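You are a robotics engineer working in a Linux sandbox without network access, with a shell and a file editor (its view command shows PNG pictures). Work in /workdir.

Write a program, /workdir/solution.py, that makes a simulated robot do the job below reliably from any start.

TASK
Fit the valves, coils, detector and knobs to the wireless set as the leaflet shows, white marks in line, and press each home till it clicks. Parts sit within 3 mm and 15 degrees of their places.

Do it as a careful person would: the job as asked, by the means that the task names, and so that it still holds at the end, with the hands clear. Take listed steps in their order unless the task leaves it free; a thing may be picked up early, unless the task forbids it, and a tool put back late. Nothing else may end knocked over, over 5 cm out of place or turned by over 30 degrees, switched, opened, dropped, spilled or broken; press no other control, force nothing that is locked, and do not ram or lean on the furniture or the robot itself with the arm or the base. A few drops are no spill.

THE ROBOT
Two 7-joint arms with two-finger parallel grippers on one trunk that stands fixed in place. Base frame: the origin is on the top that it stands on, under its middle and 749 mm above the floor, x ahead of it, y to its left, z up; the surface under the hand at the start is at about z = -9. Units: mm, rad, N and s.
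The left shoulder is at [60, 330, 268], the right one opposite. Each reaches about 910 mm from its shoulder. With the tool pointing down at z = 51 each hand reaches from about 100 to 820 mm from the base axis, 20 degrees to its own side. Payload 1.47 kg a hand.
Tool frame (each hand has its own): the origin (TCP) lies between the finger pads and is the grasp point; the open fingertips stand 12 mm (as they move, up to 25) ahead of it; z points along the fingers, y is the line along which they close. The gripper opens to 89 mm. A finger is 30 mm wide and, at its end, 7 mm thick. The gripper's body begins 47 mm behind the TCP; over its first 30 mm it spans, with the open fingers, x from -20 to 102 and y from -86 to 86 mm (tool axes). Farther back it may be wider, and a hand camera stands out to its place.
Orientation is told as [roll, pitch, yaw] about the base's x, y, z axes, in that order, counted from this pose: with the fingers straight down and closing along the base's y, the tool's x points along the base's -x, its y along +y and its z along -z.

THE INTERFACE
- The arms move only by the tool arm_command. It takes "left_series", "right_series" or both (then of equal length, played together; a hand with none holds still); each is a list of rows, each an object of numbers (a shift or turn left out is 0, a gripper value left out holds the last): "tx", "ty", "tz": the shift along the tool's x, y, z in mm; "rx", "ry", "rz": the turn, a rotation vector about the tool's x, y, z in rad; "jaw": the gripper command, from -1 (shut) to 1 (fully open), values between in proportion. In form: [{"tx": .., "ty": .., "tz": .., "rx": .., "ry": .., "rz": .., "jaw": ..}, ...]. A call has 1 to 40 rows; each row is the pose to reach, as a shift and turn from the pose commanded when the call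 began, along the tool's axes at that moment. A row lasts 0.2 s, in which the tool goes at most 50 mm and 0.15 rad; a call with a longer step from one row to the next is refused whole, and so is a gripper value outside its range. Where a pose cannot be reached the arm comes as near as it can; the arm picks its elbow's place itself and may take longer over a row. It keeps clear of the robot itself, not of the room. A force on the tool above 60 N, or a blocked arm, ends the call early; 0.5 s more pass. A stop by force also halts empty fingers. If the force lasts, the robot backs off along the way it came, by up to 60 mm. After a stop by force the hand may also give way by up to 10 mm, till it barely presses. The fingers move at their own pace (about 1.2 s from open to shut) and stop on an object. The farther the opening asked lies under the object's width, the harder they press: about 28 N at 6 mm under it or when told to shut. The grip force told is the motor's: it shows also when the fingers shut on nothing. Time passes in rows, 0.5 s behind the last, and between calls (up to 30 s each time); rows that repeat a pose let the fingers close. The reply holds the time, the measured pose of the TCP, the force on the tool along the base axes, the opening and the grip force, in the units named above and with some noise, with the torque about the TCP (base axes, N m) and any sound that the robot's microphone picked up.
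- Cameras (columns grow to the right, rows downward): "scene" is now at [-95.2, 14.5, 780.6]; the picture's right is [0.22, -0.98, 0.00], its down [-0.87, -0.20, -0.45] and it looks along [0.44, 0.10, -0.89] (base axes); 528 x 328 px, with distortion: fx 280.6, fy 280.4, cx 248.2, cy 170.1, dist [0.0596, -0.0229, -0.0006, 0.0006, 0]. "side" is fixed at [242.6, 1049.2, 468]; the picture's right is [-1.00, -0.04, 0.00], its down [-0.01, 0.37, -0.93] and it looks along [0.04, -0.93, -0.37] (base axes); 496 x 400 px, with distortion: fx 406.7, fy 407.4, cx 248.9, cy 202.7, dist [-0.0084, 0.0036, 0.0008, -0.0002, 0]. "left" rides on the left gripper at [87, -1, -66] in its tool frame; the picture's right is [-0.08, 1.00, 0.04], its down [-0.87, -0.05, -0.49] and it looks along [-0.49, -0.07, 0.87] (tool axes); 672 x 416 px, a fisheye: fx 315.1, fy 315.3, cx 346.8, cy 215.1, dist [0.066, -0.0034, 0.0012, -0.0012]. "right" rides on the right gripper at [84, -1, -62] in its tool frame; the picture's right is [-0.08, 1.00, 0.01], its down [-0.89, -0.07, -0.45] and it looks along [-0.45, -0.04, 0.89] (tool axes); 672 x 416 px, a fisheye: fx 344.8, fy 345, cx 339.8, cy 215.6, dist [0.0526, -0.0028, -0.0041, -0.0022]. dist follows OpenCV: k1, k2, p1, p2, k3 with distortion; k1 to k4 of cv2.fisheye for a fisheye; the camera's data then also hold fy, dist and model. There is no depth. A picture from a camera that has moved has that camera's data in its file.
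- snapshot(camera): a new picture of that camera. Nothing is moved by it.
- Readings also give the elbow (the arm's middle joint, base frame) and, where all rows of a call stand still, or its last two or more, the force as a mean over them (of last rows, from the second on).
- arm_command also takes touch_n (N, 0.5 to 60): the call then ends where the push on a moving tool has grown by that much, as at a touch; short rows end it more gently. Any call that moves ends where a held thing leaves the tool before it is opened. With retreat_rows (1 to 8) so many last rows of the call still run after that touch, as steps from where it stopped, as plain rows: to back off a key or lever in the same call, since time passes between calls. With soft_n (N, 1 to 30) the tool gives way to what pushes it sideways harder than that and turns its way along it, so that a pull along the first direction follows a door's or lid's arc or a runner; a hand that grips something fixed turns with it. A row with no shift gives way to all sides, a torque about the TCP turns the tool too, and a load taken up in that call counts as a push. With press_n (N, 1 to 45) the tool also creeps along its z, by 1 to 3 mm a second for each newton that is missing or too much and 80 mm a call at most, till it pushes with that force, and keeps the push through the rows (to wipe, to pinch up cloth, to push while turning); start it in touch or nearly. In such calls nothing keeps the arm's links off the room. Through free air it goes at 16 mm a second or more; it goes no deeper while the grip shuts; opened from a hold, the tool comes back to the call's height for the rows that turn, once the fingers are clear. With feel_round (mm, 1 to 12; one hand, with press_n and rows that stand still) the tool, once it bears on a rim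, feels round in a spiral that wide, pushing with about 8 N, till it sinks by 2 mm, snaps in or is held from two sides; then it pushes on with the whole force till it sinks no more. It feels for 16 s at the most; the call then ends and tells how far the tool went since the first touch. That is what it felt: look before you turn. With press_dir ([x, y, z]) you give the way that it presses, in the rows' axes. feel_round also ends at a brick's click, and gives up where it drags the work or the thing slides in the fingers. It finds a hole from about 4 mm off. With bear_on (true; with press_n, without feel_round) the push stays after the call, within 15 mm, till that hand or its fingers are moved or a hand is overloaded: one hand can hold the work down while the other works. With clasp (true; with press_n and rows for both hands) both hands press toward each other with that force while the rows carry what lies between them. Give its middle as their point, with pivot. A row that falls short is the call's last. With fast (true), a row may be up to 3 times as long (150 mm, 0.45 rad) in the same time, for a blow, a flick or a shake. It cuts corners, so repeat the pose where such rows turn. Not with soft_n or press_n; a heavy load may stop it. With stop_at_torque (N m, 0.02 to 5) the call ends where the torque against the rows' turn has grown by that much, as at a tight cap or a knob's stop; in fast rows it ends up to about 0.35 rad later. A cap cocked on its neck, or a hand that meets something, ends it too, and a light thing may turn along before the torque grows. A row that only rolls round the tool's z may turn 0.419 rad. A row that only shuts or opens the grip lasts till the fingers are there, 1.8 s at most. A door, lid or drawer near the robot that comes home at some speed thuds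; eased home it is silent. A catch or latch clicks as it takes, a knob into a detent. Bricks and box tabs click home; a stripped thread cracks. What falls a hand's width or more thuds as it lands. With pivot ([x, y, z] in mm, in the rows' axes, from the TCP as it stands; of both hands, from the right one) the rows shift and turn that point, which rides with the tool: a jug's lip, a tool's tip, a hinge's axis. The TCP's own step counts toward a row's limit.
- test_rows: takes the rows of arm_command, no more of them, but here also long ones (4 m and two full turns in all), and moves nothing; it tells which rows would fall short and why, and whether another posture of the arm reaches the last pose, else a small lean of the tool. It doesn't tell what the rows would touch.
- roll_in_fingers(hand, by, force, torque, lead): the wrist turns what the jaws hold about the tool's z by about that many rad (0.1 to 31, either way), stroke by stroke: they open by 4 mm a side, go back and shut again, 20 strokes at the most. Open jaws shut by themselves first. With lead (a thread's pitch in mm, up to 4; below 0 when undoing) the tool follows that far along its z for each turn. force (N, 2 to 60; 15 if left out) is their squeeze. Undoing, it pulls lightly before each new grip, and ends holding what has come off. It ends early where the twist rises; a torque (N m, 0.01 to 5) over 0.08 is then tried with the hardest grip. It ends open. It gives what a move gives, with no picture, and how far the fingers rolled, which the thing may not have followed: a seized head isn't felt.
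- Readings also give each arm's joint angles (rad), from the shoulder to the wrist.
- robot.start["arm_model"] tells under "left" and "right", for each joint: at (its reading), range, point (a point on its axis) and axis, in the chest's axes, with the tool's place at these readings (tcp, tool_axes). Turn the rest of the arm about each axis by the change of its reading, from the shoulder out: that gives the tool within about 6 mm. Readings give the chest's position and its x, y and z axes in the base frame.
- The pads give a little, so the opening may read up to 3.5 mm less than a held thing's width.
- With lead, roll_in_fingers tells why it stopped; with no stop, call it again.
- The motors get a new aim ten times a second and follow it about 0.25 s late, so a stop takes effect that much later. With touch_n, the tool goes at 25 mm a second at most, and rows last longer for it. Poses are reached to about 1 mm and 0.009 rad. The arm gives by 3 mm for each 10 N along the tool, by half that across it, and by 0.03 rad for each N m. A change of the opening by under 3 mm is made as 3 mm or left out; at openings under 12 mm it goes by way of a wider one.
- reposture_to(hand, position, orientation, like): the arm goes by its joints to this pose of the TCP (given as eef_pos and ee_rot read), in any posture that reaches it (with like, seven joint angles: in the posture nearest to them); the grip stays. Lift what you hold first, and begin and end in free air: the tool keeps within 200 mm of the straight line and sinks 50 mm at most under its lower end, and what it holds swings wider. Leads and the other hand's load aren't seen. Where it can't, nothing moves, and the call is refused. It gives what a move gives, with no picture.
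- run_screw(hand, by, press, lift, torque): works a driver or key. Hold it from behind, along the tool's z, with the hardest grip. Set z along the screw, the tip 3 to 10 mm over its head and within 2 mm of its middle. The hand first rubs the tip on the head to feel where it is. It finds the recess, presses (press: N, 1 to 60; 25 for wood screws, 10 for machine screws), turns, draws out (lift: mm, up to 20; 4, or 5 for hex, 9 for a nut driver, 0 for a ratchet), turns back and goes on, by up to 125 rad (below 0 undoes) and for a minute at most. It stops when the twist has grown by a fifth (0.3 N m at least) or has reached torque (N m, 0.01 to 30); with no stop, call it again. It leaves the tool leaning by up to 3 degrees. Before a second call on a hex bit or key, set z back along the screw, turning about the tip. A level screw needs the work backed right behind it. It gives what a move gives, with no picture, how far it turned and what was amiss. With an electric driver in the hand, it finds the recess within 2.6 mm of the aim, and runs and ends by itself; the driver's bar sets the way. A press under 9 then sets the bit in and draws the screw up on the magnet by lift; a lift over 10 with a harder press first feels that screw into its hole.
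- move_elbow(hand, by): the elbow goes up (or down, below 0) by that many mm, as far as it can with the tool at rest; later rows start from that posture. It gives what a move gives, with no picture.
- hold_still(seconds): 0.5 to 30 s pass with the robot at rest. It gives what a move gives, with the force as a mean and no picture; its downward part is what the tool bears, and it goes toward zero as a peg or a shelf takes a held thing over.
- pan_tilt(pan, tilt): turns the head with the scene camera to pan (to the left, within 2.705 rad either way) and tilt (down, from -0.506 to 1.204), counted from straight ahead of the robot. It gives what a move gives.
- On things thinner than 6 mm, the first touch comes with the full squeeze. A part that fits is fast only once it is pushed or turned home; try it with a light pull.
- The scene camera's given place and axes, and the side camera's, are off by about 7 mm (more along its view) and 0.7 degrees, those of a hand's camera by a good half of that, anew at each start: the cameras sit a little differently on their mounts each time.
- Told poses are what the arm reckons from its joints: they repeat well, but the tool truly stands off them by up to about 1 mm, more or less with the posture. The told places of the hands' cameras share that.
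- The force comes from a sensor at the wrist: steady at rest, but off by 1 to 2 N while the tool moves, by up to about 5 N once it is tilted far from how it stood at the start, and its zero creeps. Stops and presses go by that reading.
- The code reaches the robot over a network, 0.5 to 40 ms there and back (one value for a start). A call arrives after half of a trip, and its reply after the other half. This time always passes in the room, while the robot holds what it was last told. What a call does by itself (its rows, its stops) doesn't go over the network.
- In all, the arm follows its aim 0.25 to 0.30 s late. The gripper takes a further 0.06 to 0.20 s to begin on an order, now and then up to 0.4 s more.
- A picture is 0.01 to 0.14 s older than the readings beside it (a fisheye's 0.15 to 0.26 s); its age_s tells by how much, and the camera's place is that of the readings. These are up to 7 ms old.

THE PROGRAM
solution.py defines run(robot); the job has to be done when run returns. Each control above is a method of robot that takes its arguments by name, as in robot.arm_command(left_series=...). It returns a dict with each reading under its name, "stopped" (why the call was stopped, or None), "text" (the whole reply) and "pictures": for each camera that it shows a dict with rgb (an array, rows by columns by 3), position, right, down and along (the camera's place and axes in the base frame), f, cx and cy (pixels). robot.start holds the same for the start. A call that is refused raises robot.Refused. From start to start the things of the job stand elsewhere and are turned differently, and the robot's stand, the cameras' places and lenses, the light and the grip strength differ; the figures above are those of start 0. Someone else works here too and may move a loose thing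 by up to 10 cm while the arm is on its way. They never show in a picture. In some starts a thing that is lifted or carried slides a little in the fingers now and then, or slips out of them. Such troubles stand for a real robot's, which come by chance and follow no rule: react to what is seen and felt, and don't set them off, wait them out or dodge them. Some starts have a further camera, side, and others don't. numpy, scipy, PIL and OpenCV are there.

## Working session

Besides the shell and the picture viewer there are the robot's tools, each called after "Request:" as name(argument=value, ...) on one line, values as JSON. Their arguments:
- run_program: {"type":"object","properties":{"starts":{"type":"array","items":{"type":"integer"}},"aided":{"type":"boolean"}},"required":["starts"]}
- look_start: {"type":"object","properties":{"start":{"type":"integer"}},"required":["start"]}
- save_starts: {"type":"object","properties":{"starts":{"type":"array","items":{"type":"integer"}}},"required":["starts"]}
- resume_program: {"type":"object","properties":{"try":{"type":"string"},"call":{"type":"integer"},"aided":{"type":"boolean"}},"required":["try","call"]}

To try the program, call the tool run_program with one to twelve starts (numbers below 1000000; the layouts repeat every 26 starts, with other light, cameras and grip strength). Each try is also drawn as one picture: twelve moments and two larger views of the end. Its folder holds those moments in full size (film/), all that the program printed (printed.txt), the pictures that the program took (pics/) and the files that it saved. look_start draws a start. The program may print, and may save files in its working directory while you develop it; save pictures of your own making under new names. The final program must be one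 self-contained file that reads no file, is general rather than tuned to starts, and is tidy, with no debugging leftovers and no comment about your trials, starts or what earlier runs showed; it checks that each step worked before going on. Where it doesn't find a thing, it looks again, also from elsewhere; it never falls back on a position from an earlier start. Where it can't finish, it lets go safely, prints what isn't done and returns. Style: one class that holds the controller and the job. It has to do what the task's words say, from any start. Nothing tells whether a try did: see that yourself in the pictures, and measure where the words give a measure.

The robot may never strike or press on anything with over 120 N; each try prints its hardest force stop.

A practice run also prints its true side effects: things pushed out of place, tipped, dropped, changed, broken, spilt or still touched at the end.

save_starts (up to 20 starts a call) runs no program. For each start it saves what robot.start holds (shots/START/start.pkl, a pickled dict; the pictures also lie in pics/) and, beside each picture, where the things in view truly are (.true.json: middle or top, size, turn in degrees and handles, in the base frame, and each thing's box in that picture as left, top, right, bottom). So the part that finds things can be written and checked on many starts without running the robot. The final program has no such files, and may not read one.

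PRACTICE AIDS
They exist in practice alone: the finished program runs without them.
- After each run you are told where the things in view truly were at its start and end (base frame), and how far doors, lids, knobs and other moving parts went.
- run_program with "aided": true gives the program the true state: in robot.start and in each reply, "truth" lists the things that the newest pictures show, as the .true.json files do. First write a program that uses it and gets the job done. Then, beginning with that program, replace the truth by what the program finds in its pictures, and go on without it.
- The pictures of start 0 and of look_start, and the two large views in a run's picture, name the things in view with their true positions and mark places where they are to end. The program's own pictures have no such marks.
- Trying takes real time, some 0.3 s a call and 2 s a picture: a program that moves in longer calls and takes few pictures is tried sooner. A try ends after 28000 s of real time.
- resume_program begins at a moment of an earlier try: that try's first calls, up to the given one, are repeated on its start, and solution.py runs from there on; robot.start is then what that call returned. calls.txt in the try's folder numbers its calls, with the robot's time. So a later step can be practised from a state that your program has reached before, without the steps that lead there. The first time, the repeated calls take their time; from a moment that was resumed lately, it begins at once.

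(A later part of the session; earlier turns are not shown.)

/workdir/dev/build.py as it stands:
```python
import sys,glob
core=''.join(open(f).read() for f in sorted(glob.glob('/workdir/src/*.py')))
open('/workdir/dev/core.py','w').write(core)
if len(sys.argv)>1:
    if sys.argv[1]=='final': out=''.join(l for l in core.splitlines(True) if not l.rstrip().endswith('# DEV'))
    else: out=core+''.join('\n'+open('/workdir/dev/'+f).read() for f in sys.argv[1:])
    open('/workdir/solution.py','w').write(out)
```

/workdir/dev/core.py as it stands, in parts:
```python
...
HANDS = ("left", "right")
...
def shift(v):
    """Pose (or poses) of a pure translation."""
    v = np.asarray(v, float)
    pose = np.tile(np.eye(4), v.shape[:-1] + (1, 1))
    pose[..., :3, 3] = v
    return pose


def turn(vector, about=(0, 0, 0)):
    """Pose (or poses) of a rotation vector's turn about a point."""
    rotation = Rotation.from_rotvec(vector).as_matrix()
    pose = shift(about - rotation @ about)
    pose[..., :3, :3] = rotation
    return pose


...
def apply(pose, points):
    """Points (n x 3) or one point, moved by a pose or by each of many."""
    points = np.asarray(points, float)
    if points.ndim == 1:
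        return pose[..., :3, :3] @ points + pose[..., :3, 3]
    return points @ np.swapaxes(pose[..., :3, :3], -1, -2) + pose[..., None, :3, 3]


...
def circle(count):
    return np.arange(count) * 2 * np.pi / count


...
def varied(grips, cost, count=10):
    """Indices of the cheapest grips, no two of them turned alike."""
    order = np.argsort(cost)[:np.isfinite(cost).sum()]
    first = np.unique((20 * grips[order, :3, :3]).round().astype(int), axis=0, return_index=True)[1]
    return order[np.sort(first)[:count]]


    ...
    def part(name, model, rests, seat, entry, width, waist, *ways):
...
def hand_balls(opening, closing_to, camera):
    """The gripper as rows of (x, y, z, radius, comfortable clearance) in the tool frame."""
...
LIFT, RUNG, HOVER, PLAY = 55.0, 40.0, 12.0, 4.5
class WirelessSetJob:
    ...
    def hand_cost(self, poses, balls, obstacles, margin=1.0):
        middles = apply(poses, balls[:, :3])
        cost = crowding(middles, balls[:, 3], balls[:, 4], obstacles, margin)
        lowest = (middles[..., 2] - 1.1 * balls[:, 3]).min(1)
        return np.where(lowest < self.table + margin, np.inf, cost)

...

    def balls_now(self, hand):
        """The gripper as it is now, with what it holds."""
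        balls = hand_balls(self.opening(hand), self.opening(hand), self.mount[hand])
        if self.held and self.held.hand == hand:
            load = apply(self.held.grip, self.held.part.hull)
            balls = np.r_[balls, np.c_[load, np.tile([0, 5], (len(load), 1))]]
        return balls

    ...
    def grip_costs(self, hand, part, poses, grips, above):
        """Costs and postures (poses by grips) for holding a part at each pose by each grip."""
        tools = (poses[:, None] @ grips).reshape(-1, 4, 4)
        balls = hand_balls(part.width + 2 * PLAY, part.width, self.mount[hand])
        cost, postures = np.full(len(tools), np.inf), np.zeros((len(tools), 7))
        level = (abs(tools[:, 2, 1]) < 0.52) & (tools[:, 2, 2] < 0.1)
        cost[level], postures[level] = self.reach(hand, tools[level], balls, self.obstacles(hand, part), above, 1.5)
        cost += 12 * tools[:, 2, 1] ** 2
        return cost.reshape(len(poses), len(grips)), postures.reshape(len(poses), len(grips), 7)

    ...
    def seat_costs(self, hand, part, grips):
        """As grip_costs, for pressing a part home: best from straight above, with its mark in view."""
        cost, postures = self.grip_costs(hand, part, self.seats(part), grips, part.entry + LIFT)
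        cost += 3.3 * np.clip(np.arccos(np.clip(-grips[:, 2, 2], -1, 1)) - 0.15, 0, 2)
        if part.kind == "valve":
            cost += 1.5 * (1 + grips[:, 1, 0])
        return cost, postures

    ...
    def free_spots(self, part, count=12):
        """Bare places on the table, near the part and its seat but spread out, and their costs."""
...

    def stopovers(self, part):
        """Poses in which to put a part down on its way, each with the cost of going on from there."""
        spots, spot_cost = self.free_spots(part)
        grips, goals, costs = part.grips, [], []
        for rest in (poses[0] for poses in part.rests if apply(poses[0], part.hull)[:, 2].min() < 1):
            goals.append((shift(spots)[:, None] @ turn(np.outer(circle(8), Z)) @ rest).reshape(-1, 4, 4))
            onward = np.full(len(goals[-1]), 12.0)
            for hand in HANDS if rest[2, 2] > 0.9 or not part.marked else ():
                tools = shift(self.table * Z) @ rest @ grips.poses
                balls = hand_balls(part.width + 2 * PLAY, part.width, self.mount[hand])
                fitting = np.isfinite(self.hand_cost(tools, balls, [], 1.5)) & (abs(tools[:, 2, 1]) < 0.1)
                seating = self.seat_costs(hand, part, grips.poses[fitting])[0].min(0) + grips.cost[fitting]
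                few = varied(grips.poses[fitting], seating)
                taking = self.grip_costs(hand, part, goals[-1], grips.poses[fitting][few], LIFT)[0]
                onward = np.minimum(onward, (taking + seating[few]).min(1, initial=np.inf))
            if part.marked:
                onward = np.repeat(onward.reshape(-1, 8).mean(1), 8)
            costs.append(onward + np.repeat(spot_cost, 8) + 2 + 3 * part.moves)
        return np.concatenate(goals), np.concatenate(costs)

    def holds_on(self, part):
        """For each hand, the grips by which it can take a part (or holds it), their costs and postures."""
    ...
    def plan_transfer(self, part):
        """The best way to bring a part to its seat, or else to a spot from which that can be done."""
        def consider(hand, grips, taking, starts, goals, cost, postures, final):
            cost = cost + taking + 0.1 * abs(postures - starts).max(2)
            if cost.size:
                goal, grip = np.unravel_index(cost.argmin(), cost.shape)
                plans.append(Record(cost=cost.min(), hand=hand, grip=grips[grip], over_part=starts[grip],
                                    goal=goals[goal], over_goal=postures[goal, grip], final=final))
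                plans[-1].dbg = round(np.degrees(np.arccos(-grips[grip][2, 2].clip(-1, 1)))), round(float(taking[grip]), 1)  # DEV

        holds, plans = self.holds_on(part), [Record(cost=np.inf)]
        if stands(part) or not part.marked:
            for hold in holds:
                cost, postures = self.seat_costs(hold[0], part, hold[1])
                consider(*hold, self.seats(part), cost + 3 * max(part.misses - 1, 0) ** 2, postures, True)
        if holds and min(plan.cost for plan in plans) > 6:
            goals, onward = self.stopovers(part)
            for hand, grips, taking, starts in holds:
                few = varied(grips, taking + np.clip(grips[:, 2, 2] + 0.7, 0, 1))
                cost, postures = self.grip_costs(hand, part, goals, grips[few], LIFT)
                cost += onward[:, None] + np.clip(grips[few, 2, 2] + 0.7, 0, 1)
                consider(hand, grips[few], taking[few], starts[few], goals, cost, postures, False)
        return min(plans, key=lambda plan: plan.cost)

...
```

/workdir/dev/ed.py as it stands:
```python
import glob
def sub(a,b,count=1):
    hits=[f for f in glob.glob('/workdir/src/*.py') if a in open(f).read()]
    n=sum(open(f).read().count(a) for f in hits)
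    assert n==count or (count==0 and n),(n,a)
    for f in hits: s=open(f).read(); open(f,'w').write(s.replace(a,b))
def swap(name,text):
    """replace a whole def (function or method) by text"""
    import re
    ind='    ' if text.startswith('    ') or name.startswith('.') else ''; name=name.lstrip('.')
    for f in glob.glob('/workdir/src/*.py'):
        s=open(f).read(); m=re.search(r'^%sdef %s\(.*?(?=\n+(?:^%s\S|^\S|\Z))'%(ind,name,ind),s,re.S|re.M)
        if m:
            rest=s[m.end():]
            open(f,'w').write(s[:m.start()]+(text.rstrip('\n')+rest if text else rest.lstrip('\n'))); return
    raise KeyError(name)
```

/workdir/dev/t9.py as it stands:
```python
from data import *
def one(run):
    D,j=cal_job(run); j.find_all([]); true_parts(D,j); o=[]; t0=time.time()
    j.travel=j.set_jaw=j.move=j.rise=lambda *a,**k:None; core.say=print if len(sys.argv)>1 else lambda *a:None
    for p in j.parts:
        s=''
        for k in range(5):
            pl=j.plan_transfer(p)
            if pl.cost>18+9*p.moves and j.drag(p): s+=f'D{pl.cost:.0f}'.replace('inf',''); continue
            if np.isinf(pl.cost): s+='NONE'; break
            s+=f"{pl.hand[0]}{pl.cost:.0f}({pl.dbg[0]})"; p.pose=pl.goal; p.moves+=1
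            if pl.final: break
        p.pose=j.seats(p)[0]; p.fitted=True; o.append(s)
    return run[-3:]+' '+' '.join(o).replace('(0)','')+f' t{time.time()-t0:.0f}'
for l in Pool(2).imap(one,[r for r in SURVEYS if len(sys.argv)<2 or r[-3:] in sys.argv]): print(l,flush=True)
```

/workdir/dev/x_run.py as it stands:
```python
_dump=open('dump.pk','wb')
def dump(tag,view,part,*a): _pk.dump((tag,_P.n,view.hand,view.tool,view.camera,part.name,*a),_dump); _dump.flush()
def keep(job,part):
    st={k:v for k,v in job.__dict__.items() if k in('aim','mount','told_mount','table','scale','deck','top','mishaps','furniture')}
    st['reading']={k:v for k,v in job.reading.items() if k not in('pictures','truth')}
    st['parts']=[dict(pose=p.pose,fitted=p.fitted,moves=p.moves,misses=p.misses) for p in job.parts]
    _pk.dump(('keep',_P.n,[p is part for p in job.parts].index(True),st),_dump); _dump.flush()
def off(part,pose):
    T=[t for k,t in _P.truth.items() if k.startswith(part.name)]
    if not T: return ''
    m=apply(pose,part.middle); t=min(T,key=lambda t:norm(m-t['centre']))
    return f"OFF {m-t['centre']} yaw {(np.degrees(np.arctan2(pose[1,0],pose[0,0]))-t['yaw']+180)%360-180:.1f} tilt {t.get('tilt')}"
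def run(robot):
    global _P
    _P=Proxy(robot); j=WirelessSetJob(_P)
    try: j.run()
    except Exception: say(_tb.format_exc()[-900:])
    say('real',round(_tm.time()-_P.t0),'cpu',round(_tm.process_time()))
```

```bash
cd /workdir/dev; cat > tmp.py <<'E'
from ed import *
swap('.stopovers','''    def stopovers(self, part):
        """For each way to rest, poses in which to put a part down and the costs of going on from them."""
        spots, spot_cost = self.free_spots(part)
        for rest in (poses[0] for poses in part.rests if apply(poses[0], part.hull)[:, 2].min() < 1):
            goals = (shift(spots)[:, None] @ turn(np.outer(circle(8), Z)) @ rest).reshape(-1, 4, 4)
            onward = np.full(len(goals), 14.0)
            for hand in HANDS:
                tools = goals[0] @ part.grips.poses
                fitting = (self.hand_cost(tools, self.balls_for(hand, part), [], 1.5) == 0) & (abs(tools[:, 2, 1]) < 0.1)
                grips = part.grips.poses[fitting]
                if part.marked and rest[2, 2] < 0.9:
                    seating = 10 + 5 * np.maximum(grips[:, 2, 2], -0.7)
                else:
                    seating = self.seat_costs(hand, part, grips)[0].min(0) + part.grips.cost[fitting]
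                few = varied(grips, seating)
                taking = self.grip_costs(hand, part, goals, grips[few], LIFT)[0]
                onward = np.minimum(onward, (taking + seating[few]).min(1, initial=np.inf))
            if part.marked and rest[2, 2] > 0.9:
                onward = np.repeat(onward.reshape(-1, 8).mean(1), 8)
            yield goals, onward + np.repeat(spot_cost, 8) + 2 + 3 * part.moves
''')
sub('''            goals, onward = self.stopovers(part)
            for hand, grips, taking, starts in holds:
                few = varied(grips, taking + np.clip(grips[:, 2, 2] + 0.7, 0, 1))
                cost, postures = self.grip_costs(hand, part, goals, grips[few], LIFT)
                cost += onward[:, None] + np.clip(grips[few, 2, 2] + 0.7, 0, 1)
                consider(hand, grips[few], taking[few], starts[few], goals, cost, postures, False)
''','''            for (goals, onward), (hand, grips, taking, starts) in itertools.product(self.stopovers(part), holds):
                tools = goals[0] @ grips
                taking = taking + self.hand_cost(tools, self.balls_for(hand, part), [], 1.5)
                taking += 6 * np.clip(tools[:, 2, 2] + 0.7, 0, 1) ** 2
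                few = varied(grips, taking)
                cost, postures = self.grip_costs(hand, part, goals, grips[few], LIFT)
                consider(hand, grips[few], taking[few], starts[few], goals, cost + onward[:, None], postures, False)
''')
sub('''        balls = hand_balls(part.width + 2 * PLAY, part.width, self.mount[hand])
        cost, postures = np.full''','''        balls = self.balls_for(hand, part)
        cost, postures = np.full''')
sub('''    def balls_now(self, hand):''','''    def balls_for(self, hand, part):
        """The gripper as it closes on a part or lets it go."""
        return hand_balls(part.width + 2 * PLAY, part.width, self.mount[hand])

    def balls_now(self, hand):''')
E
python3 tmp.py; python3 build.py; OMP_NUM_THREADS=1 timeout 550 python3 t9.py
```

```text
104 l1(15) l0 r5(45) l6(90)l2(25) l8(45) l7(59) r6(25)l0 r9(90)r0 l10(90)l0 r7(90)r0 t16
105 l2(30) l0 l2(30) l4(25) l3(25) l10(90)l4(35) l5(40)r0 r5(55)r0 r5(70)r0 l10(70)l0 t16
106 l2(30) l0 r3(15) l3(25) l4(35) l11(70)l3(35) r7(70)r0 r4(40)l0 r9(90)r0 l5(40)r0 t17
108 l1 l0 l0 l9(120)r3(25) l9(120)l3(25) l3(25) r9(90)l0 r4(55)l0 l6(70)l0 r9(90)l0 t18
109 l0 l0 l3(45) r3(35) l5(55) l3(35) l6(40)l0 l5(55)r0 r5(55)r0 r6(55)r1 t16
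110 l0 r0 r0 r7(90) Dl6(25) l6(35) l7(55)r1(25) r5(55)l0 r4(55)r0 r5(55)r0 t17
111 l0 l0 l0 r11(90)l3(35) l5(45) l3(25) r6(25)r0 r11(115)r7(25)r0 r4(55)r0 l7(70)l0 t18
112 l0 l0 l0 l7(90)l3(25) l3(25) l3(25) r6(40)r0 Dl13(90)r9(40)r1 l9(25)l1(25) l1(25) t15
113 l2(30) l0 l0 Dl4(35) l5(55) l4(25) r6(70)r0 r8(70)r0 r4(40)r0 l5(40)r0 t15
114 r3(30) r0 r1(15) r6(90) r5(55) r7(90)r3(25) r10(115)r6(55)r0 l5(55)r0 Dl12(115)l8(40)r0 Dr6(55)r0 t25
115 r0 r1 l2(30) Dr8(90) r5(70) r8(90)l3(25) l3(40)r0 l4(40)r0 r4(40)l0 r10(115)l6(25)l0 t20
116 l2(30) l1(15) l4(45) DDl10(90)l3(25) r9(35) l4(55) r4(25)r0 r4(40)r0 r9(90)r0 r11(40)l0 t16
117 l0 l0 r1(15) r12(120)l3(25) l3(25) l3(25) r13(115)l8(40)r0 r5(55)r0 r12(90)r0 r17(90)r0 t17
118 l2(30) l0 l2(30) Dl2(25) l5(55) l4(45) r6(70)r0 l9(90)l0 l5(55)l0 r6(40)r0 t17
119 r2(15) l4(30) l0 l8(90)l3(25) l3(25) l3(35) l10(90)l0 r7(45)r0 r6(55)r0 r5(40)r0 t16
120 l1(15) l0 l2(30) l8(90)l3(25) l3(25) l4(45) r9(90)r0 Dr18(90)l9(55)r0 r11(90)l8(40)r0 r4(25)r0 t20
121 r3(45) r0 l0 r4(25) r9(120)l3(25) DDDr2(25) r5(25)r0 r5(55)r0 r4(55)r1 r8(70)r0 t18
122 l0 l0 l0 r7(120)l2(25) r5(55) l3(25) l13(70)r0 r5(40)r0 r11(115)l7(25)r0 l7(55)l0 t20
123 l0 r1(15) r5(30) l15(90)r4(35) r9(90)r3(25) l4(55) r5(40)l0 r4(40)l0 l4(40)l0 r5(25)l1 t16
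124 l2(30) l0 l0 r8(90)r3(25) r5(25) l4(45) r4(40)r0 l5(55)l0 l9(70)l0 l5(45)r0 t17
125 r4(15) l2(30) r0(15) l3(25) l15(117)l3(25) l2(25) l4(55)r0 r5(25)r0 r6(55)l0 r5(40)l0 t16
126 l1(15) r2(15) l0 l3(25) r5(45) r4(45) r6(70)l0 r5(55)r0 r5(55)l0 D20D22r19(90)r0 t20
127 l0 l0 l2(30) r10(90)l3(25) r5(55) Dl9(42) l8(90)l0 r4(40)l0 r7(55)r0 r5(40)l0 t17
129 l0 l0 r1(15) r13(120)r3(25) r8(90)r3(25) l3(35) r4(40)r0 r11(115)r8(25)r0 r6(55)r0 r12(115)l7(40)l0 t19
```

```bash
cd /workdir/dev; python3 build.py proxy.py x_run.py; du -sh ../runs; df -h /workdir | tail -1
```

```text
2.1G	../runs
/dev/vda        252G  3.6G   78G   5% /
```

Request:
run_program(starts=[142,143,144,145,146,147,148,149,150,151,152,153], aided=true)

```text
start 142: the program ran to its end; ended at 1435 s after 936 calls; force stops 0; side effects: none; picture: runs/015_start142/film.png
truly, at the start (base frame, mm): wireless set middle [266.0, -113.0, 34.0], turned -95.0 degrees; green valve middle [379.0, -339.0, 10.0], turned -149.0 degrees; red valve middle [385.0, -176.0, 10.0], turned 147.0 degrees; blue valve middle [71.0, -154.0, 10.0], turned -44.0 degrees; yellow valve middle [349.0, -546.0, 10.0], turned -86.0 degrees; orange coil middle [548.0, 184.0, 3.0], turned 72.0 degrees; purple coil middle [411.0, 23.0, 3.0], turned -4.0 degrees; crystal detector middle [397.0, -79.0, 3.0], turned -32.0 degrees; tuning knob middle [132.0, 198.0, 6.0], turned 174.0 degrees; small knob middle [53.0, 218.0, 6.0], turned 41.0 degrees; tuning knob middle [374.0, 375.0, 6.0], turned -68.0 degrees; leaflet middle [583.0, -164.0, 122.0], turned -105.0 degrees; coil block middle [321.0, 144.0, 4.0], turned -118.0 degrees; valve block middle [258.0, -393.0, 0.0], turned -94.0 degrees
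truly, at the end (base frame, mm): wireless set middle [266.0, -113.0, 34.0], turned -96.0 degrees; green valve middle [301.0, -181.0, 97.0], turned -94.0 degrees; red valve middle [313.0, -64.0, 97.0], turned -96.0 degrees; blue valve middle [296.0, -239.0, 97.0], turned -95.0 degrees; yellow valve middle [307.0, -122.0, 98.0], turned -96.0 degrees; orange coil middle [319.0, 1.0, 98.0], turned -96.0 degrees; purple coil middle [244.0, 8.0, 92.0], turned -96.0 degrees; crystal detector middle [238.0, -57.0, 81.0], turned -95.0 degrees; tuning knob middle [230.0, -122.0, 70.0], turned -95.0 degrees; small knob middle [224.0, -177.0, 70.0], turned -76.0 degrees; tuning knob middle [219.0, -231.0, 70.0], turned -96.0 degrees
TROUBLE tuning knob the left arm finds no way to its goal
TROUBLE tuning knob the left arm finds no way to its goal
TROUBLE tuning knob the left arm finds no way to its goal
TROUBLE tuning knob the left arm finds no way to its goal
TROUBLE small knob it is no longer where it was
TROUBLE small knob the left arm finds no way to its goal
TROUBLE small knob the left arm finds no way to its goal
TROUBLE small knob the left arm finds no way to its goal
drag crystal detector [29.56 -5.1  -0.  ] -682.8311781855191 [ 0.  0. -1.]
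drag crystal detector [15.33 25.79  0.  ] -690.2314850550976 [-0.  0. -1.]
drag purple coil [29.95 -1.71 -0.  ] -666.1317948343446 [ 0.  0. -1.]
TROUBLE blue valve the right arm finds no way to its goal
real 1493 cpu 115

start 143: the program ran to its end; ended at 1378 s after 908 calls; force stops 0; side effects: none; picture: runs/015_start143/film.png
truly, at the start (base frame, mm): wireless set middle [321.0, -77.0, 38.0], turned -105.0 degrees; green valve middle [463.0, -79.0, 12.0], turned 162.0 degrees; red valve middle [45.0, -149.0, 12.0], turned -17.0 degrees; blue valve middle [166.0, -426.0, 12.0], turned -157.0 degrees; yellow valve middle [386.0, -364.0, 12.0], turned 147.0 degrees; orange coil middle [586.0, 192.0, 4.0], turned -173.0 degrees; purple coil middle [313.0, 444.0, 4.0], turned 165.0 degrees; crystal detector middle [140.0, 201.0, 4.0], turned 176.0 degrees; tuning knob middle [510.0, 166.0, 7.0], turned 31.0 degrees; small knob middle [249.0, 221.0, 7.0], turned -7.0 degrees; tuning knob middle [446.0, 289.0, 7.0], turned 177.0 degrees; coil block middle [387.0, 195.0, 5.0], turned -107.0 degrees; leaflet middle [596.0, -122.0, 122.0], turned -102.0 degrees
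truly, at the end (base frame, mm): wireless set middle [321.0, -77.0, 38.0], turned -105.0 degrees; green valve middle [498.0, 30.0, 12.0], turned 167.0 degrees; red valve middle [380.0, -32.0, 107.0], turned -105.0 degrees; blue valve middle [330.0, -219.0, 107.0], turned -105.0 degrees; yellow valve middle [364.0, -94.0, 107.0], turned -106.0 degrees; orange coil middle [399.0, 37.0, 108.0], turned -105.0 degrees; purple coil middle [318.0, 59.0, 102.0], turned 75.0 degrees; crystal detector middle [300.0, -11.0, 89.0], turned -105.0 degrees; tuning knob middle [279.0, -81.0, 78.0], turned -105.0 degrees; small knob middle [264.0, -139.0, 78.0], turned -16.0 degrees; tuning knob middle [248.0, -197.0, 78.0], turned -105.0 degrees
slid small knob 0.5531914893617021 0.8913043478260869 [ 0.07 -0.08 -0.76]
TROUBLE red valve the right arm finds no way to its goal
TROUBLE red valve it is no longer where it was
drag green valve [14.95 26.01  0.  ] -707.0956373908868 [ 0.  0. -1.]
drag green valve [-15.09 -25.93   0.  ] -705.3638197432923 [ 0.  0. -1.]
drag green valve [14.89 26.04  0.  ] -703.4829544490485 [-0.  0. -1.]
drag green valve [-14.93 -26.02   0.  ] -707.7996070998422 [ 0. -0. -1.]
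drag green valve [14.82 26.08  0.  ] -701.5851140297259 [ 0.  0. -1.]
drag green valve [14.64 26.19  0.  ] -706.7974342825238 [ 0.  0. -1.]
drag green valve [-14.59 -26.21   0.  ] -704.1702367891534 [-0.01 -0.   -1.  ]
drag green valve [14.16 26.45  0.  ] -703.4801860262985 [-0. -0. -1.]
drag green valve [-14.08 -26.49   0.  ] -705.6749486896949 [-0. -0. -1.]
drag green valve [13.8  26.64  0.  ] -700.605370191058 [-0. -0. -1.]
drag green valve [13.76 26.66  0.  ] -705.7978271959075 [-0. -0. -1.]
drag green valve [-13.7  -26.69   0.  ] -702.937244344445 [ 0.01 -0.   -1.  ]
drag green valve [13.41 26.84  0.  ] -703.0212095061606 [ 0.    0.01 -1.  ]
drag green valve [-13.35 -26.87   0.  ] -704.6221874360801 [-0. -0. -1.]
drag green valve [13.29 26.9   0.  ] -700.974991934605 [ 0.  0. -1.]
drag green valve [13.13 26.97  0.  ] -705.9078572688823 [-0.  0. -1.]
TROUBLE blue valve the fingers missed it
TROUBLE blue valve the fingers missed it
TROUBLE blue valve the fingers missed it
real 1467 cpu 110

start 144: the program ran to its end; ended at 1275 s after 855 calls; force stops 0; side effects: none; picture: runs/015_start144/film.png
truly, at the start (base frame, mm): wireless set middle [307.0, 75.0, 39.0], turned 79.0 degrees; green valve middle [460.0, -72.0, 14.0], turned -11.0 degrees; red valve middle [417.0, -185.0, 13.0], turned -106.0 degrees; blue valve middle [287.0, -364.0, 13.0], turned -174.0 degrees; yellow valve middle [105.0, -101.0, 14.0], turned 143.0 degrees; orange coil middle [419.0, 470.0, 5.0], turned 30.0 degrees; purple coil middle [494.0, 221.0, 5.0], turned 103.0 degrees; crystal detector middle [272.0, 385.0, 6.0], turned 52.0 degrees; tuning knob middle [195.0, 430.0, 9.0], turned 3.0 degrees; small knob middle [92.0, 166.0, 9.0], turned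 138.0 degrees; tuning knob middle [571.0, 411.0, 9.0], turned -174.0 degrees; leaflet middle [628.0, 1.0, 137.0], turned -104.0 degrees; coil block middle [406.0, 314.0, 7.0], turned -95.0 degrees; valve block middle [258.0, -210.0, 3.0], turned -86.0 degrees
truly, at the end (base frame, mm): wireless set middle [307.0, 75.0, 39.0], turned 79.0 degrees; green valve middle [277.0, 151.0, 107.0], turned 80.0 degrees; red valve middle [253.0, 27.0, 107.0], turned 80.0 degrees; blue valve middle [288.0, 213.0, 107.0], turned 79.0 degrees; yellow valve middle [265.0, 89.0, 107.0], turned 80.0 degrees; orange coil middle [240.0, -42.0, 108.0], turned -101.0 degrees; purple coil middle [319.0, -57.0, 102.0], turned 79.0 degrees; crystal detector middle [333.0, 12.0, 90.0], turned -101.0 degrees; tuning knob middle [348.0, 82.0, 78.0], turned 78.0 degrees; small knob middle [359.0, 140.0, 78.0], turned 125.0 degrees; tuning knob middle [370.0, 197.0, 78.0], turned 79.0 degrees
drag crystal detector [-13.78 119.21   0.  ] -636.0 [-0.29 -0.16 -0.94]
slid crystal detector 0.33150242558912457 0.8833546549668787 [-2.61  0.11  5.93]
TROUBLE crystal detector it slipped out of the fingers
TROUBLE crystal detector it is nowhere to be seen
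TROUBLE crystal detector it is nowhere to be seen
TROUBLE crystal detector it is nowhere to be seen
slid purple coil 0.6082082186796315 0.8468873827607464 [-0.12 -0.    3.02]
slid green valve 0.5508446943909443 0.9449246962209539 [ 2.82  0.05 -0.1 ]
real 1368 cpu 110

start 145: the program ran to its end; ended at 1045 s after 732 calls; force stops 0; side effects: none; picture: runs/015_start145/film.png
truly, at the start (base frame, mm): wireless set middle [331.0, 19.0, 40.0], turned -84.0 degrees; green valve middle [158.0, -102.0, 15.0], turned 77.0 degrees; red valve middle [485.0, -11.0, 15.0], turned -23.0 degrees; blue valve middle [264.0, -255.0, 15.0], turned 42.0 degrees; yellow valve middle [166.0, -275.0, 15.0], turned -156.0 degrees; orange coil middle [295.0, 455.0, 7.0], turned 86.0 degrees; purple coil middle [450.0, 463.0, 7.0], turned -145.0 degrees; crystal detector middle [171.0, -10.0, 8.0], turned -100.0 degrees; tuning knob middle [70.0, 70.0, 11.0], turned 122.0 degrees; small knob middle [452.0, 307.0, 11.0], turned 143.0 degrees; tuning knob middle [96.0, 218.0, 11.0], turned 151.0 degrees; coil block middle [337.0, 292.0, 9.0], turned -92.0 degrees; leaflet middle [646.0, 35.0, 138.0], turned -81.0 degrees; valve block middle [385.0, -262.0, 5.0], turned 95.0 degrees
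truly, at the end (base frame, mm): wireless set middle [331.0, 19.0, 40.0], turned -84.0 degrees; green valve middle [382.0, -43.0, 107.0], turned -83.0 degrees; red valve middle [368.0, 80.0, 107.0], turned -83.0 degrees; blue valve middle [389.0, -104.0, 107.0], turned -82.0 degrees; yellow valve middle [375.0, 18.0, 107.0], turned -83.0 degrees; orange coil middle [361.0, 148.0, 107.0], turned -83.0 degrees; purple coil middle [282.0, 139.0, 101.0], turned -83.0 degrees; crystal detector middle [290.0, 71.0, 89.0], turned 97.0 degrees; tuning knob middle [308.0, -113.0, 78.0], turned -84.0 degrees; small knob middle [302.0, -56.0, 78.0], turned 65.0 degrees; tuning knob middle [295.0, 1.0, 78.0], turned -83.0 degrees
PRESS tuning knob False 51 -4.3
real 1201 cpu 82

start 146: the program ran to its end; ended at 434 s after 298 calls; force stops 0; side effects: wireless coil purple is still touched; picture: runs/015_start146/film.png
truly, at the start (base frame, mm): 
truly, at the end (base frame, mm): wireless set middle [318.0, 98.0, 33.0], turned -95.0 degrees; green valve middle [493.0, 94.0, 8.0], turned -105.0 degrees; red valve middle [459.0, -71.0, 8.0], turned -143.0 degrees; blue valve middle [464.0, -195.0, 8.0], turned 173.0 degrees; yellow valve middle [118.0, 4.0, 8.0], turned -94.0 degrees; orange coil middle [515.0, 410.0, 1.0], turned 88.0 degrees; purple coil middle [171.0, 461.0, 176.0], turned -121.0 degrees; crystal detector middle [287.0, 157.0, 82.0], turned -95.0 degrees; tuning knob middle [279.0, 88.0, 72.0], turned -93.0 degrees; small knob middle [274.0, 30.0, 72.0], turned 53.0 degrees; tuning knob middle [268.0, -27.0, 72.0], turned -94.0 degrees; coil block middle [378.0, 356.0, 2.0], turned -107.0 degrees
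TROUBLE purple coil the left arm finds no way to its goal
TROUBLE purple coil the left arm finds no way to its goal
TROUBLE purple coil the left arm finds no way to its goal
TROUBLE purple coil the left arm finds no way to its goal
TROUBLE purple coil the left arm finds no way to its goal
TROUBLE purple coil the left arm finds no way to its goal
TROUBLE purple coil the left arm finds no way to its goal
Traceback (most recent call last):
  File "solution.py", line 1686, in fit_part
    self.deliver(self.held.part)
    ~~~~~~~~~~~~^^^^^^^^^^^^^^^^
  File "solution.py", line 1585, in deliver
    self.travel(plan.hand, plan.over_goal)
    ~~~~~~~~~~~^^^^^^^^^^^^^^^^^^^^^^^^^^^
  File "solution.py", line 1080, in travel
    raise RuntimeError(f"the {hand} arm finds no way to its goal")
RuntimeError: the left arm finds no way to its goal

During handling of the above exception, another exception occurred:

Traceback (most recent call last):
  File "solution.py", line 1761, in run
    try: j.run()
         ~~~~~^^
  File "solution.py", line 1701, in run
    self.fit_part(part)
    ~~~~~~~~~~~~~^^^^^^
  File "solution.py", line 1696, in fit_part
    if part.troubles > 6: raise KeyError("stuck")  # DEV
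                          ^^^^^^^^^^^^^^^^^^^^^^^
KeyError: 'stuck'

real 599 cpu 65

start 147: the program ran to its end; ended at 1137 s after 742 calls; force stops 0; side effects: none; picture: runs/015_start147/film.png
truly, at the start (base frame, mm): wireless set middle [332.0, -179.0, 40.0], turned -51.0 degrees; green valve middle [612.0, -298.0, 14.0], turned 128.0 degrees; red valve middle [412.0, -564.0, 14.0], turned 19.0 degrees; blue valve middle [298.0, -433.0, 14.0], turned -139.0 degrees; yellow valve middle [561.0, -520.0, 14.0], turned 153.0 degrees; orange coil middle [122.0, -40.0, 5.0], turned -117.0 degrees; purple coil middle [45.0, 107.0, 5.0], turned -76.0 degrees; crystal detector middle [94.0, -189.0, 6.0], turned -82.0 degrees; tuning knob middle [134.0, 213.0, 9.0], turned -25.0 degrees; small knob middle [429.0, -97.0, 9.0], turned 58.0 degrees; tuning knob middle [249.0, 215.0, 9.0], turned -43.0 degrees; leaflet middle [568.0, 26.0, 138.0], turned -48.0 degrees; valve block middle [502.0, -388.0, 2.0], turned -52.0 degrees
truly, at the end (base frame, mm): wireless set middle [332.0, -179.0, 40.0], turned -51.0 degrees; green valve middle [413.0, -206.0, 112.0], turned -51.0 degrees; red valve middle [331.0, -103.0, 112.0], turned -52.0 degrees; blue valve middle [454.0, -257.0, 112.0], turned -52.0 degrees; yellow valve middle [372.0, -155.0, 112.0], turned -52.0 degrees; orange coil middle [286.0, -46.0, 112.0], turned 129.0 degrees; purple coil middle [219.0, -99.0, 106.0], turned -51.0 degrees; crystal detector middle [94.0, -189.0, 6.0], turned -82.0 degrees; tuning knob middle [310.0, -216.0, 81.0], turned -52.0 degrees; small knob middle [348.0, -264.0, 81.0], turned 7.0 degrees; tuning knob middle [387.0, -312.0, 81.0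], turned -45.0 degrees
slid small knob 0.5376261738967599 0.782608695652174 [ 2.08  0.3  -3.  ]
TROUBLE crystal detector the right arm finds no way to its goal
TROUBLE crystal detector the right arm finds no way to its goal
TROUBLE crystal detector the right arm finds no way to its goal
TROUBLE crystal detector the right arm finds no way to its goal
TROUBLE purple coil it slipped out of the fingers
drag orange coil [-22.73 -19.58   0.  ] -710.6636307743364 [-0.32 -0.55 -0.77]
TROUBLE orange coil it slipped out of the fingers
TROUBLE red valve it slipped out of the fingers
real 1243 cpu 102

start 148: the program ran to its end; ended at 1026 s after 739 calls; force stops 0; side effects: none; picture: runs/015_start148/film.png
truly, at the start (base frame, mm): wireless set middle [307.0, 5.0, 40.0], turned 79.0 degrees; green valve middle [314.0, -368.0, 20.0], turned -87.0 degrees; red valve middle [141.0, -185.0, 14.0], turned 88.0 degrees; blue valve middle [473.0, -179.0, 14.0], turned -119.0 degrees; yellow valve middle [495.0, -294.0, 15.0], turned 45.0 degrees; orange coil middle [430.0, 416.0, 6.0], turned -176.0 degrees; purple coil middle [496.0, -16.0, 7.0], turned 47.0 degrees; crystal detector middle [231.0, 282.0, 7.0], turned -78.0 degrees; tuning knob middle [572.0, 346.0, 10.0], turned -110.0 degrees; small knob middle [535.0, 231.0, 10.0], turned -29.0 degrees; tuning knob middle [303.0, 500.0, 10.0], turned 23.0 degrees; coil block middle [418.0, 260.0, 8.0], turned -84.0 degrees; valve block middle [333.0, -276.0, 4.0], turned -104.0 degrees; leaflet middle [674.0, -43.0, 125.0], turned -91.0 degrees
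truly, at the end (base frame, mm): wireless set middle [307.0, 5.0, 40.0], turned 79.0 degrees; green valve middle [276.0, 81.0, 108.0], turned 79.0 degrees; red valve middle [253.0, -42.0, 108.0], turned 81.0 degrees; blue valve middle [289.0, 143.0, 108.0], turned 79.0 degrees; yellow valve middle [265.0, 19.0, 108.0], turned 79.0 degrees; orange coil middle [239.0, -111.0, 109.0], turned 79.0 degrees; purple coil middle [319.0, -126.0, 103.0], turned -101.0 degrees; crystal detector middle [332.0, -58.0, 90.0], turned 79.0 degrees; tuning knob middle [370.0, 127.0, 79.0], turned 80.0 degrees; small knob middle [359.0, 69.0, 79.0], turned -37.0 degrees; tuning knob middle [348.0, 12.0, 79.0], turned 82.0 degrees
TROUBLE red valve the left arm finds no way to its goal
TROUBLE red valve the left arm finds no way to its goal
real 1160 cpu 96

start 149: the program ran to its end; ended at 1200 s after 795 calls; force stops 0; side effects: none; picture: runs/015_start149/film.png
truly, at the start (base frame, mm): wireless set middle [223.0, -38.0, 35.0], turned -104.0 degrees; green valve middle [455.0, -67.0, 12.0], turned -17.0 degrees; red valve middle [425.0, -263.0, 17.0], turned 28.0 degrees; blue valve middle [173.0, -399.0, 12.0], turned 92.0 degrees; yellow valve middle [561.0, -212.0, 12.0], turned -46.0 degrees; orange coil middle [421.0, 199.0, 5.0], turned -16.0 degrees; purple coil middle [417.0, 51.0, 5.0], turned -111.0 degrees; crystal detector middle [83.0, 221.0, 5.0], turned -5.0 degrees; tuning knob middle [410.0, 335.0, 8.0], turned -176.0 degrees; small knob middle [148.0, 304.0, 8.0], turned 72.0 degrees; tuning knob middle [304.0, 348.0, 8.0], turned 72.0 degrees; leaflet middle [597.0, 59.0, 130.0], turned -81.0 degrees; coil block middle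 [309.0, 235.0, 6.0], turned -53.0 degrees; valve block middle [348.0, -316.0, 2.0], turned -76.0 degrees
truly, at the end (base frame, mm): wireless set middle [223.0, -38.0, 35.0], turned -104.0 degrees; green valve middle [248.0, -109.0, 98.0], turned -104.0 degrees; red valve middle [275.0, 3.0, 99.0], turned -102.0 degrees; blue valve middle [234.0, -165.0, 99.0], turned -104.0 degrees; yellow valve middle [261.0, -53.0, 98.0], turned -103.0 degrees; orange coil middle [290.0, 66.0, 99.0], turned -103.0 degrees; purple coil middle [218.0, 83.0, 93.0], turned -103.0 degrees; crystal detector middle [203.0, 21.0, 81.0], turned 76.0 degrees; tuning knob middle [160.0, -147.0, 71.0], turned -104.0 degrees; small knob middle [148.0, 304.0, 8.0], turned 72.0 degrees; tuning knob middle [185.0, -42.0, 71.0], turned -101.0 degrees
TROUBLE small knob the right arm finds no way to its goal
TROUBLE small knob the right arm finds no way to its goal
TROUBLE small knob the left arm finds no way to its goal
TROUBLE small knob the right arm finds no way to its goal
TROUBLE red valve it is no longer where it was
TROUBLE red valve it is no longer where it was
slid red valve 0.5668870504972489 0.841832429654841 [ 6.84  0.3  -7.99]
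real 1263 cpu 98

start 150: the program ran to its end; ended at 1045 s after 711 calls; force stops 0; side effects: none; picture: runs/015_start150/film.png
truly, at the start (base frame, mm): wireless set middle [384.0, -34.0, 37.0], turned 99.0 degrees; green valve middle [268.0, -421.0, 12.0], turned -141.0 degrees; red valve middle [462.0, -437.0, 12.0], turned 40.0 degrees; blue valve middle [125.0, -146.0, 12.0], turned 94.0 degrees; yellow valve middle [169.0, -214.0, 12.0], turned 105.0 degrees; orange coil middle [279.0, 429.0, 4.0], turned -152.0 degrees; purple coil middle [87.0, 104.0, 4.0], turned 136.0 degrees; crystal detector middle [282.0, 321.0, 5.0], turned -2.0 degrees; tuning knob middle [186.0, 417.0, 8.0], turned -150.0 degrees; small knob middle [425.0, 272.0, 8.0], turned -18.0 degrees; tuning knob middle [377.0, 348.0, 8.0], turned 171.0 degrees; coil block middle [292.0, 231.0, 6.0], turned -83.0 degrees; leaflet middle [612.0, 17.0, 119.0], turned -85.0 degrees; valve block middle [380.0, -318.0, 2.0], turned -100.0 degrees
truly, at the end (base frame, mm): wireless set middle [384.0, -34.0, 37.0], turned 99.0 degrees; green valve middle [331.0, 25.0, 104.0], turned 101.0 degrees; red valve middle [351.0, -96.0, 104.0], turned 100.0 degrees; blue valve middle [321.0, 86.0, 104.0], turned 98.0 degrees; yellow valve middle [341.0, -35.0, 104.0], turned 99.0 degrees; orange coil middle [361.0, -164.0, 105.0], turned -81.0 degrees; purple coil middle [439.0, -151.0, 99.0], turned -81.0 degrees; crystal detector middle [428.0, -83.0, 86.0], turned -81.0 degrees; tuning knob middle [400.0, 100.0, 75.0], turned 102.0 degrees; small knob middle [410.0, 43.0, 75.0], turned -5.0 degrees; tuning knob middle [419.0, -14.0, 75.0], turned 99.0 degrees
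slid green valve 0.37863537221686516 0.6206896551724138 [5.96 0.14 5.99]
real 1193 cpu 85

start 151: the program ran to its end; ended at 1176 s after 811 calls; force stops 0; side effects: none; picture: runs/015_start151/film.png
truly, at the start (base frame, mm): wireless set middle [201.0, -62.0, 43.0], turned -87.0 degrees; green valve middle [373.0, -164.0, 16.0], turned -10.0 degrees; red valve middle [397.0, -29.0, 17.0], turned 158.0 degrees; blue valve middle [471.0, -274.0, 16.0], turned -30.0 degrees; yellow valve middle [228.0, -487.0, 17.0], turned 146.0 degrees; orange coil middle [373.0, 303.0, 8.0], turned 82.0 degrees; purple coil middle [96.0, 213.0, 8.0], turned -139.0 degrees; crystal detector middle [422.0, 173.0, 8.0], turned 124.0 degrees; tuning knob middle [202.0, 313.0, 11.0], turned 105.0 degrees; small knob middle [341.0, 122.0, 11.0], turned 150.0 degrees; tuning knob middle [261.0, 441.0, 11.0], turned -120.0 degrees; coil block middle [283.0, 209.0, 41.0], turned 97.0 degrees; leaflet middle [612.0, -60.0, 123.0], turned -87.0 degrees
truly, at the end (base frame, mm): wireless set middle [201.0, -62.0, 43.0], turned -87.0 degrees; green valve middle [251.0, -132.0, 114.0], turned -86.0 degrees; red valve middle [244.0, 0.0, 114.0], turned -87.0 degrees; blue valve middle [254.0, -198.0, 114.0], turned -88.0 degrees; yellow valve middle [247.0, -66.0, 114.0], turned -88.0 degrees; orange coil middle [241.0, 73.0, 115.0], turned -87.0 degrees; purple coil middle [156.0, 69.0, 109.0], turned -87.0 degrees; crystal detector middle [160.0, -4.0, 95.0], turned -87.0 degrees; tuning knob middle [161.0, -79.0, 84.0], turned -89.0 degrees; small knob middle [164.0, -140.0, 84.0], turned 157.0 degrees; tuning knob middle [167.0, -202.0, 84.0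], turned -87.0 degrees
slid tuning knob 0.4924151673961921 0.7240312087332403 [-0.54  0.22 -1.13]
TROUBLE purple coil the left arm finds no way to its goal
drag purple coil [-13.71 -26.68   0.  ] -687.446029879186 [-0.3   0.17 -0.94]
drag blue valve [-35.94 -48.05   0.  ] -693.1888157063894 [-0. -0. -1.]
real 1297 cpu 93

start 152: the program ran to its end; ended at 1331 s after 899 calls; force stops 0; side effects: none; picture: runs/015_start152/film.png
truly, at the start (base frame, mm): wireless set middle [276.0, -97.0, 38.0], turned -94.0 degrees; green valve middle [433.0, -397.0, 12.0], turned -37.0 degrees; red valve middle [441.0, -269.0, 12.0], turned -59.0 degrees; blue valve middle [37.0, -435.0, 12.0], turned 118.0 degrees; yellow valve middle [276.0, -519.0, 12.0], turned -44.0 degrees; orange coil middle [480.0, 268.0, 3.0], turned -99.0 degrees; purple coil middle [111.0, -123.0, 3.0], turned -90.0 degrees; crystal detector middle [424.0, 365.0, 4.0], turned 107.0 degrees; tuning knob middle [102.0, 114.0, 7.0], turned 140.0 degrees; small knob middle [349.0, 293.0, 7.0], turned 100.0 degrees; tuning knob middle [180.0, 211.0, 7.0], turned 177.0 degrees; leaflet middle [612.0, -68.0, 136.0], turned -95.0 degrees; valve block middle [284.0, -391.0, 0.0], turned -93.0 degrees; coil block middle [325.0, 153.0, 5.0], turned -93.0 degrees
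truly, at the end (base frame, mm): wireless set middle [276.0, -96.0, 38.0], turned -94.0 degrees; green valve middle [318.0, -172.0, 110.0], turned -93.0 degrees; red valve middle [326.0, -40.0, 110.0], turned -93.0 degrees; blue valve middle [64.0, -434.0, 12.0], turned -85.0 degrees; yellow valve middle [322.0, -106.0, 110.0], turned -94.0 degrees; orange coil middle [331.0, 33.0, 110.0], turned -94.0 degrees; purple coil middle [246.0, 39.0, 104.0], turned -94.0 degrees; crystal detector middle [241.0, -34.0, 91.0], turned 87.0 degrees; tuning knob middle [226.0, -232.0, 79.0], turned -94.0 degrees; small knob middle [230.0, -170.0, 79.0], turned 7.0 degrees; tuning knob middle [234.0, -109.0, 79.0], turned -92.0 degrees
slid small knob 0.6007802063233806 0.8397652800175067 [-0.34 -0.29 -0.88]
slid orange coil 0.16386914482849335 0.5393766051037593 [1.56 0.13 2.06]
slid yellow valve 0.614218223691192 0.8497805940465895 [-3.78 -0.05  0.92]
drag blue valve [28.42  9.6   0.  ] -717.6361448280887 [ 0.    0.64 -0.76]
drag blue valve [  9.48 -28.46   0.  ] -722.4601610762559 [-0.    0.65 -0.76]
TROUBLE blue valve the right arm finds no way to its goal
TROUBLE blue valve the right arm finds no way to its goal
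TROUBLE blue valve the right arm finds no way to its goal
TROUBLE blue valve the right arm finds no way to its goal
real 1352 cpu 111

start 153: the program ran to its end; ended at 1043 s after 736 calls; force stops 0; side effects: wireless coil block was pushed out of place; picture: runs/015_start153/film.png
truly, at the start (base frame, mm): 
truly, at the end (base frame, mm): wireless set middle [324.0, -45.0, 35.0], turned -91.0 degrees; green valve middle [366.0, -111.0, 100.0], turned -92.0 degrees; red valve middle [368.0, 9.0, 100.0], turned -91.0 degrees; blue valve middle [365.0, -171.0, 100.0], turned -91.0 degrees; yellow valve middle [367.0, -51.0, 100.0], turned -90.0 degrees; orange coil middle [368.0, 76.0, 101.0], turned 89.0 degrees; purple coil middle [291.0, 77.0, 95.0], turned 89.0 degrees; crystal detector middle [290.0, 10.0, 83.0], turned 89.0 degrees; tuning knob middle [286.0, -171.0, 72.0], turned -90.0 degrees; small knob middle [287.0, -114.0, 72.0], turned 140.0 degrees; tuning knob middle [287.0, -58.0, 72.0], turned -91.0 degrees
TROUBLE purple coil the fingers missed it
drag orange coil [ 4.33 59.84  0.  ] -666.7769817787844 [-0. -0. -1.]
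real 1170 cpu 83
```

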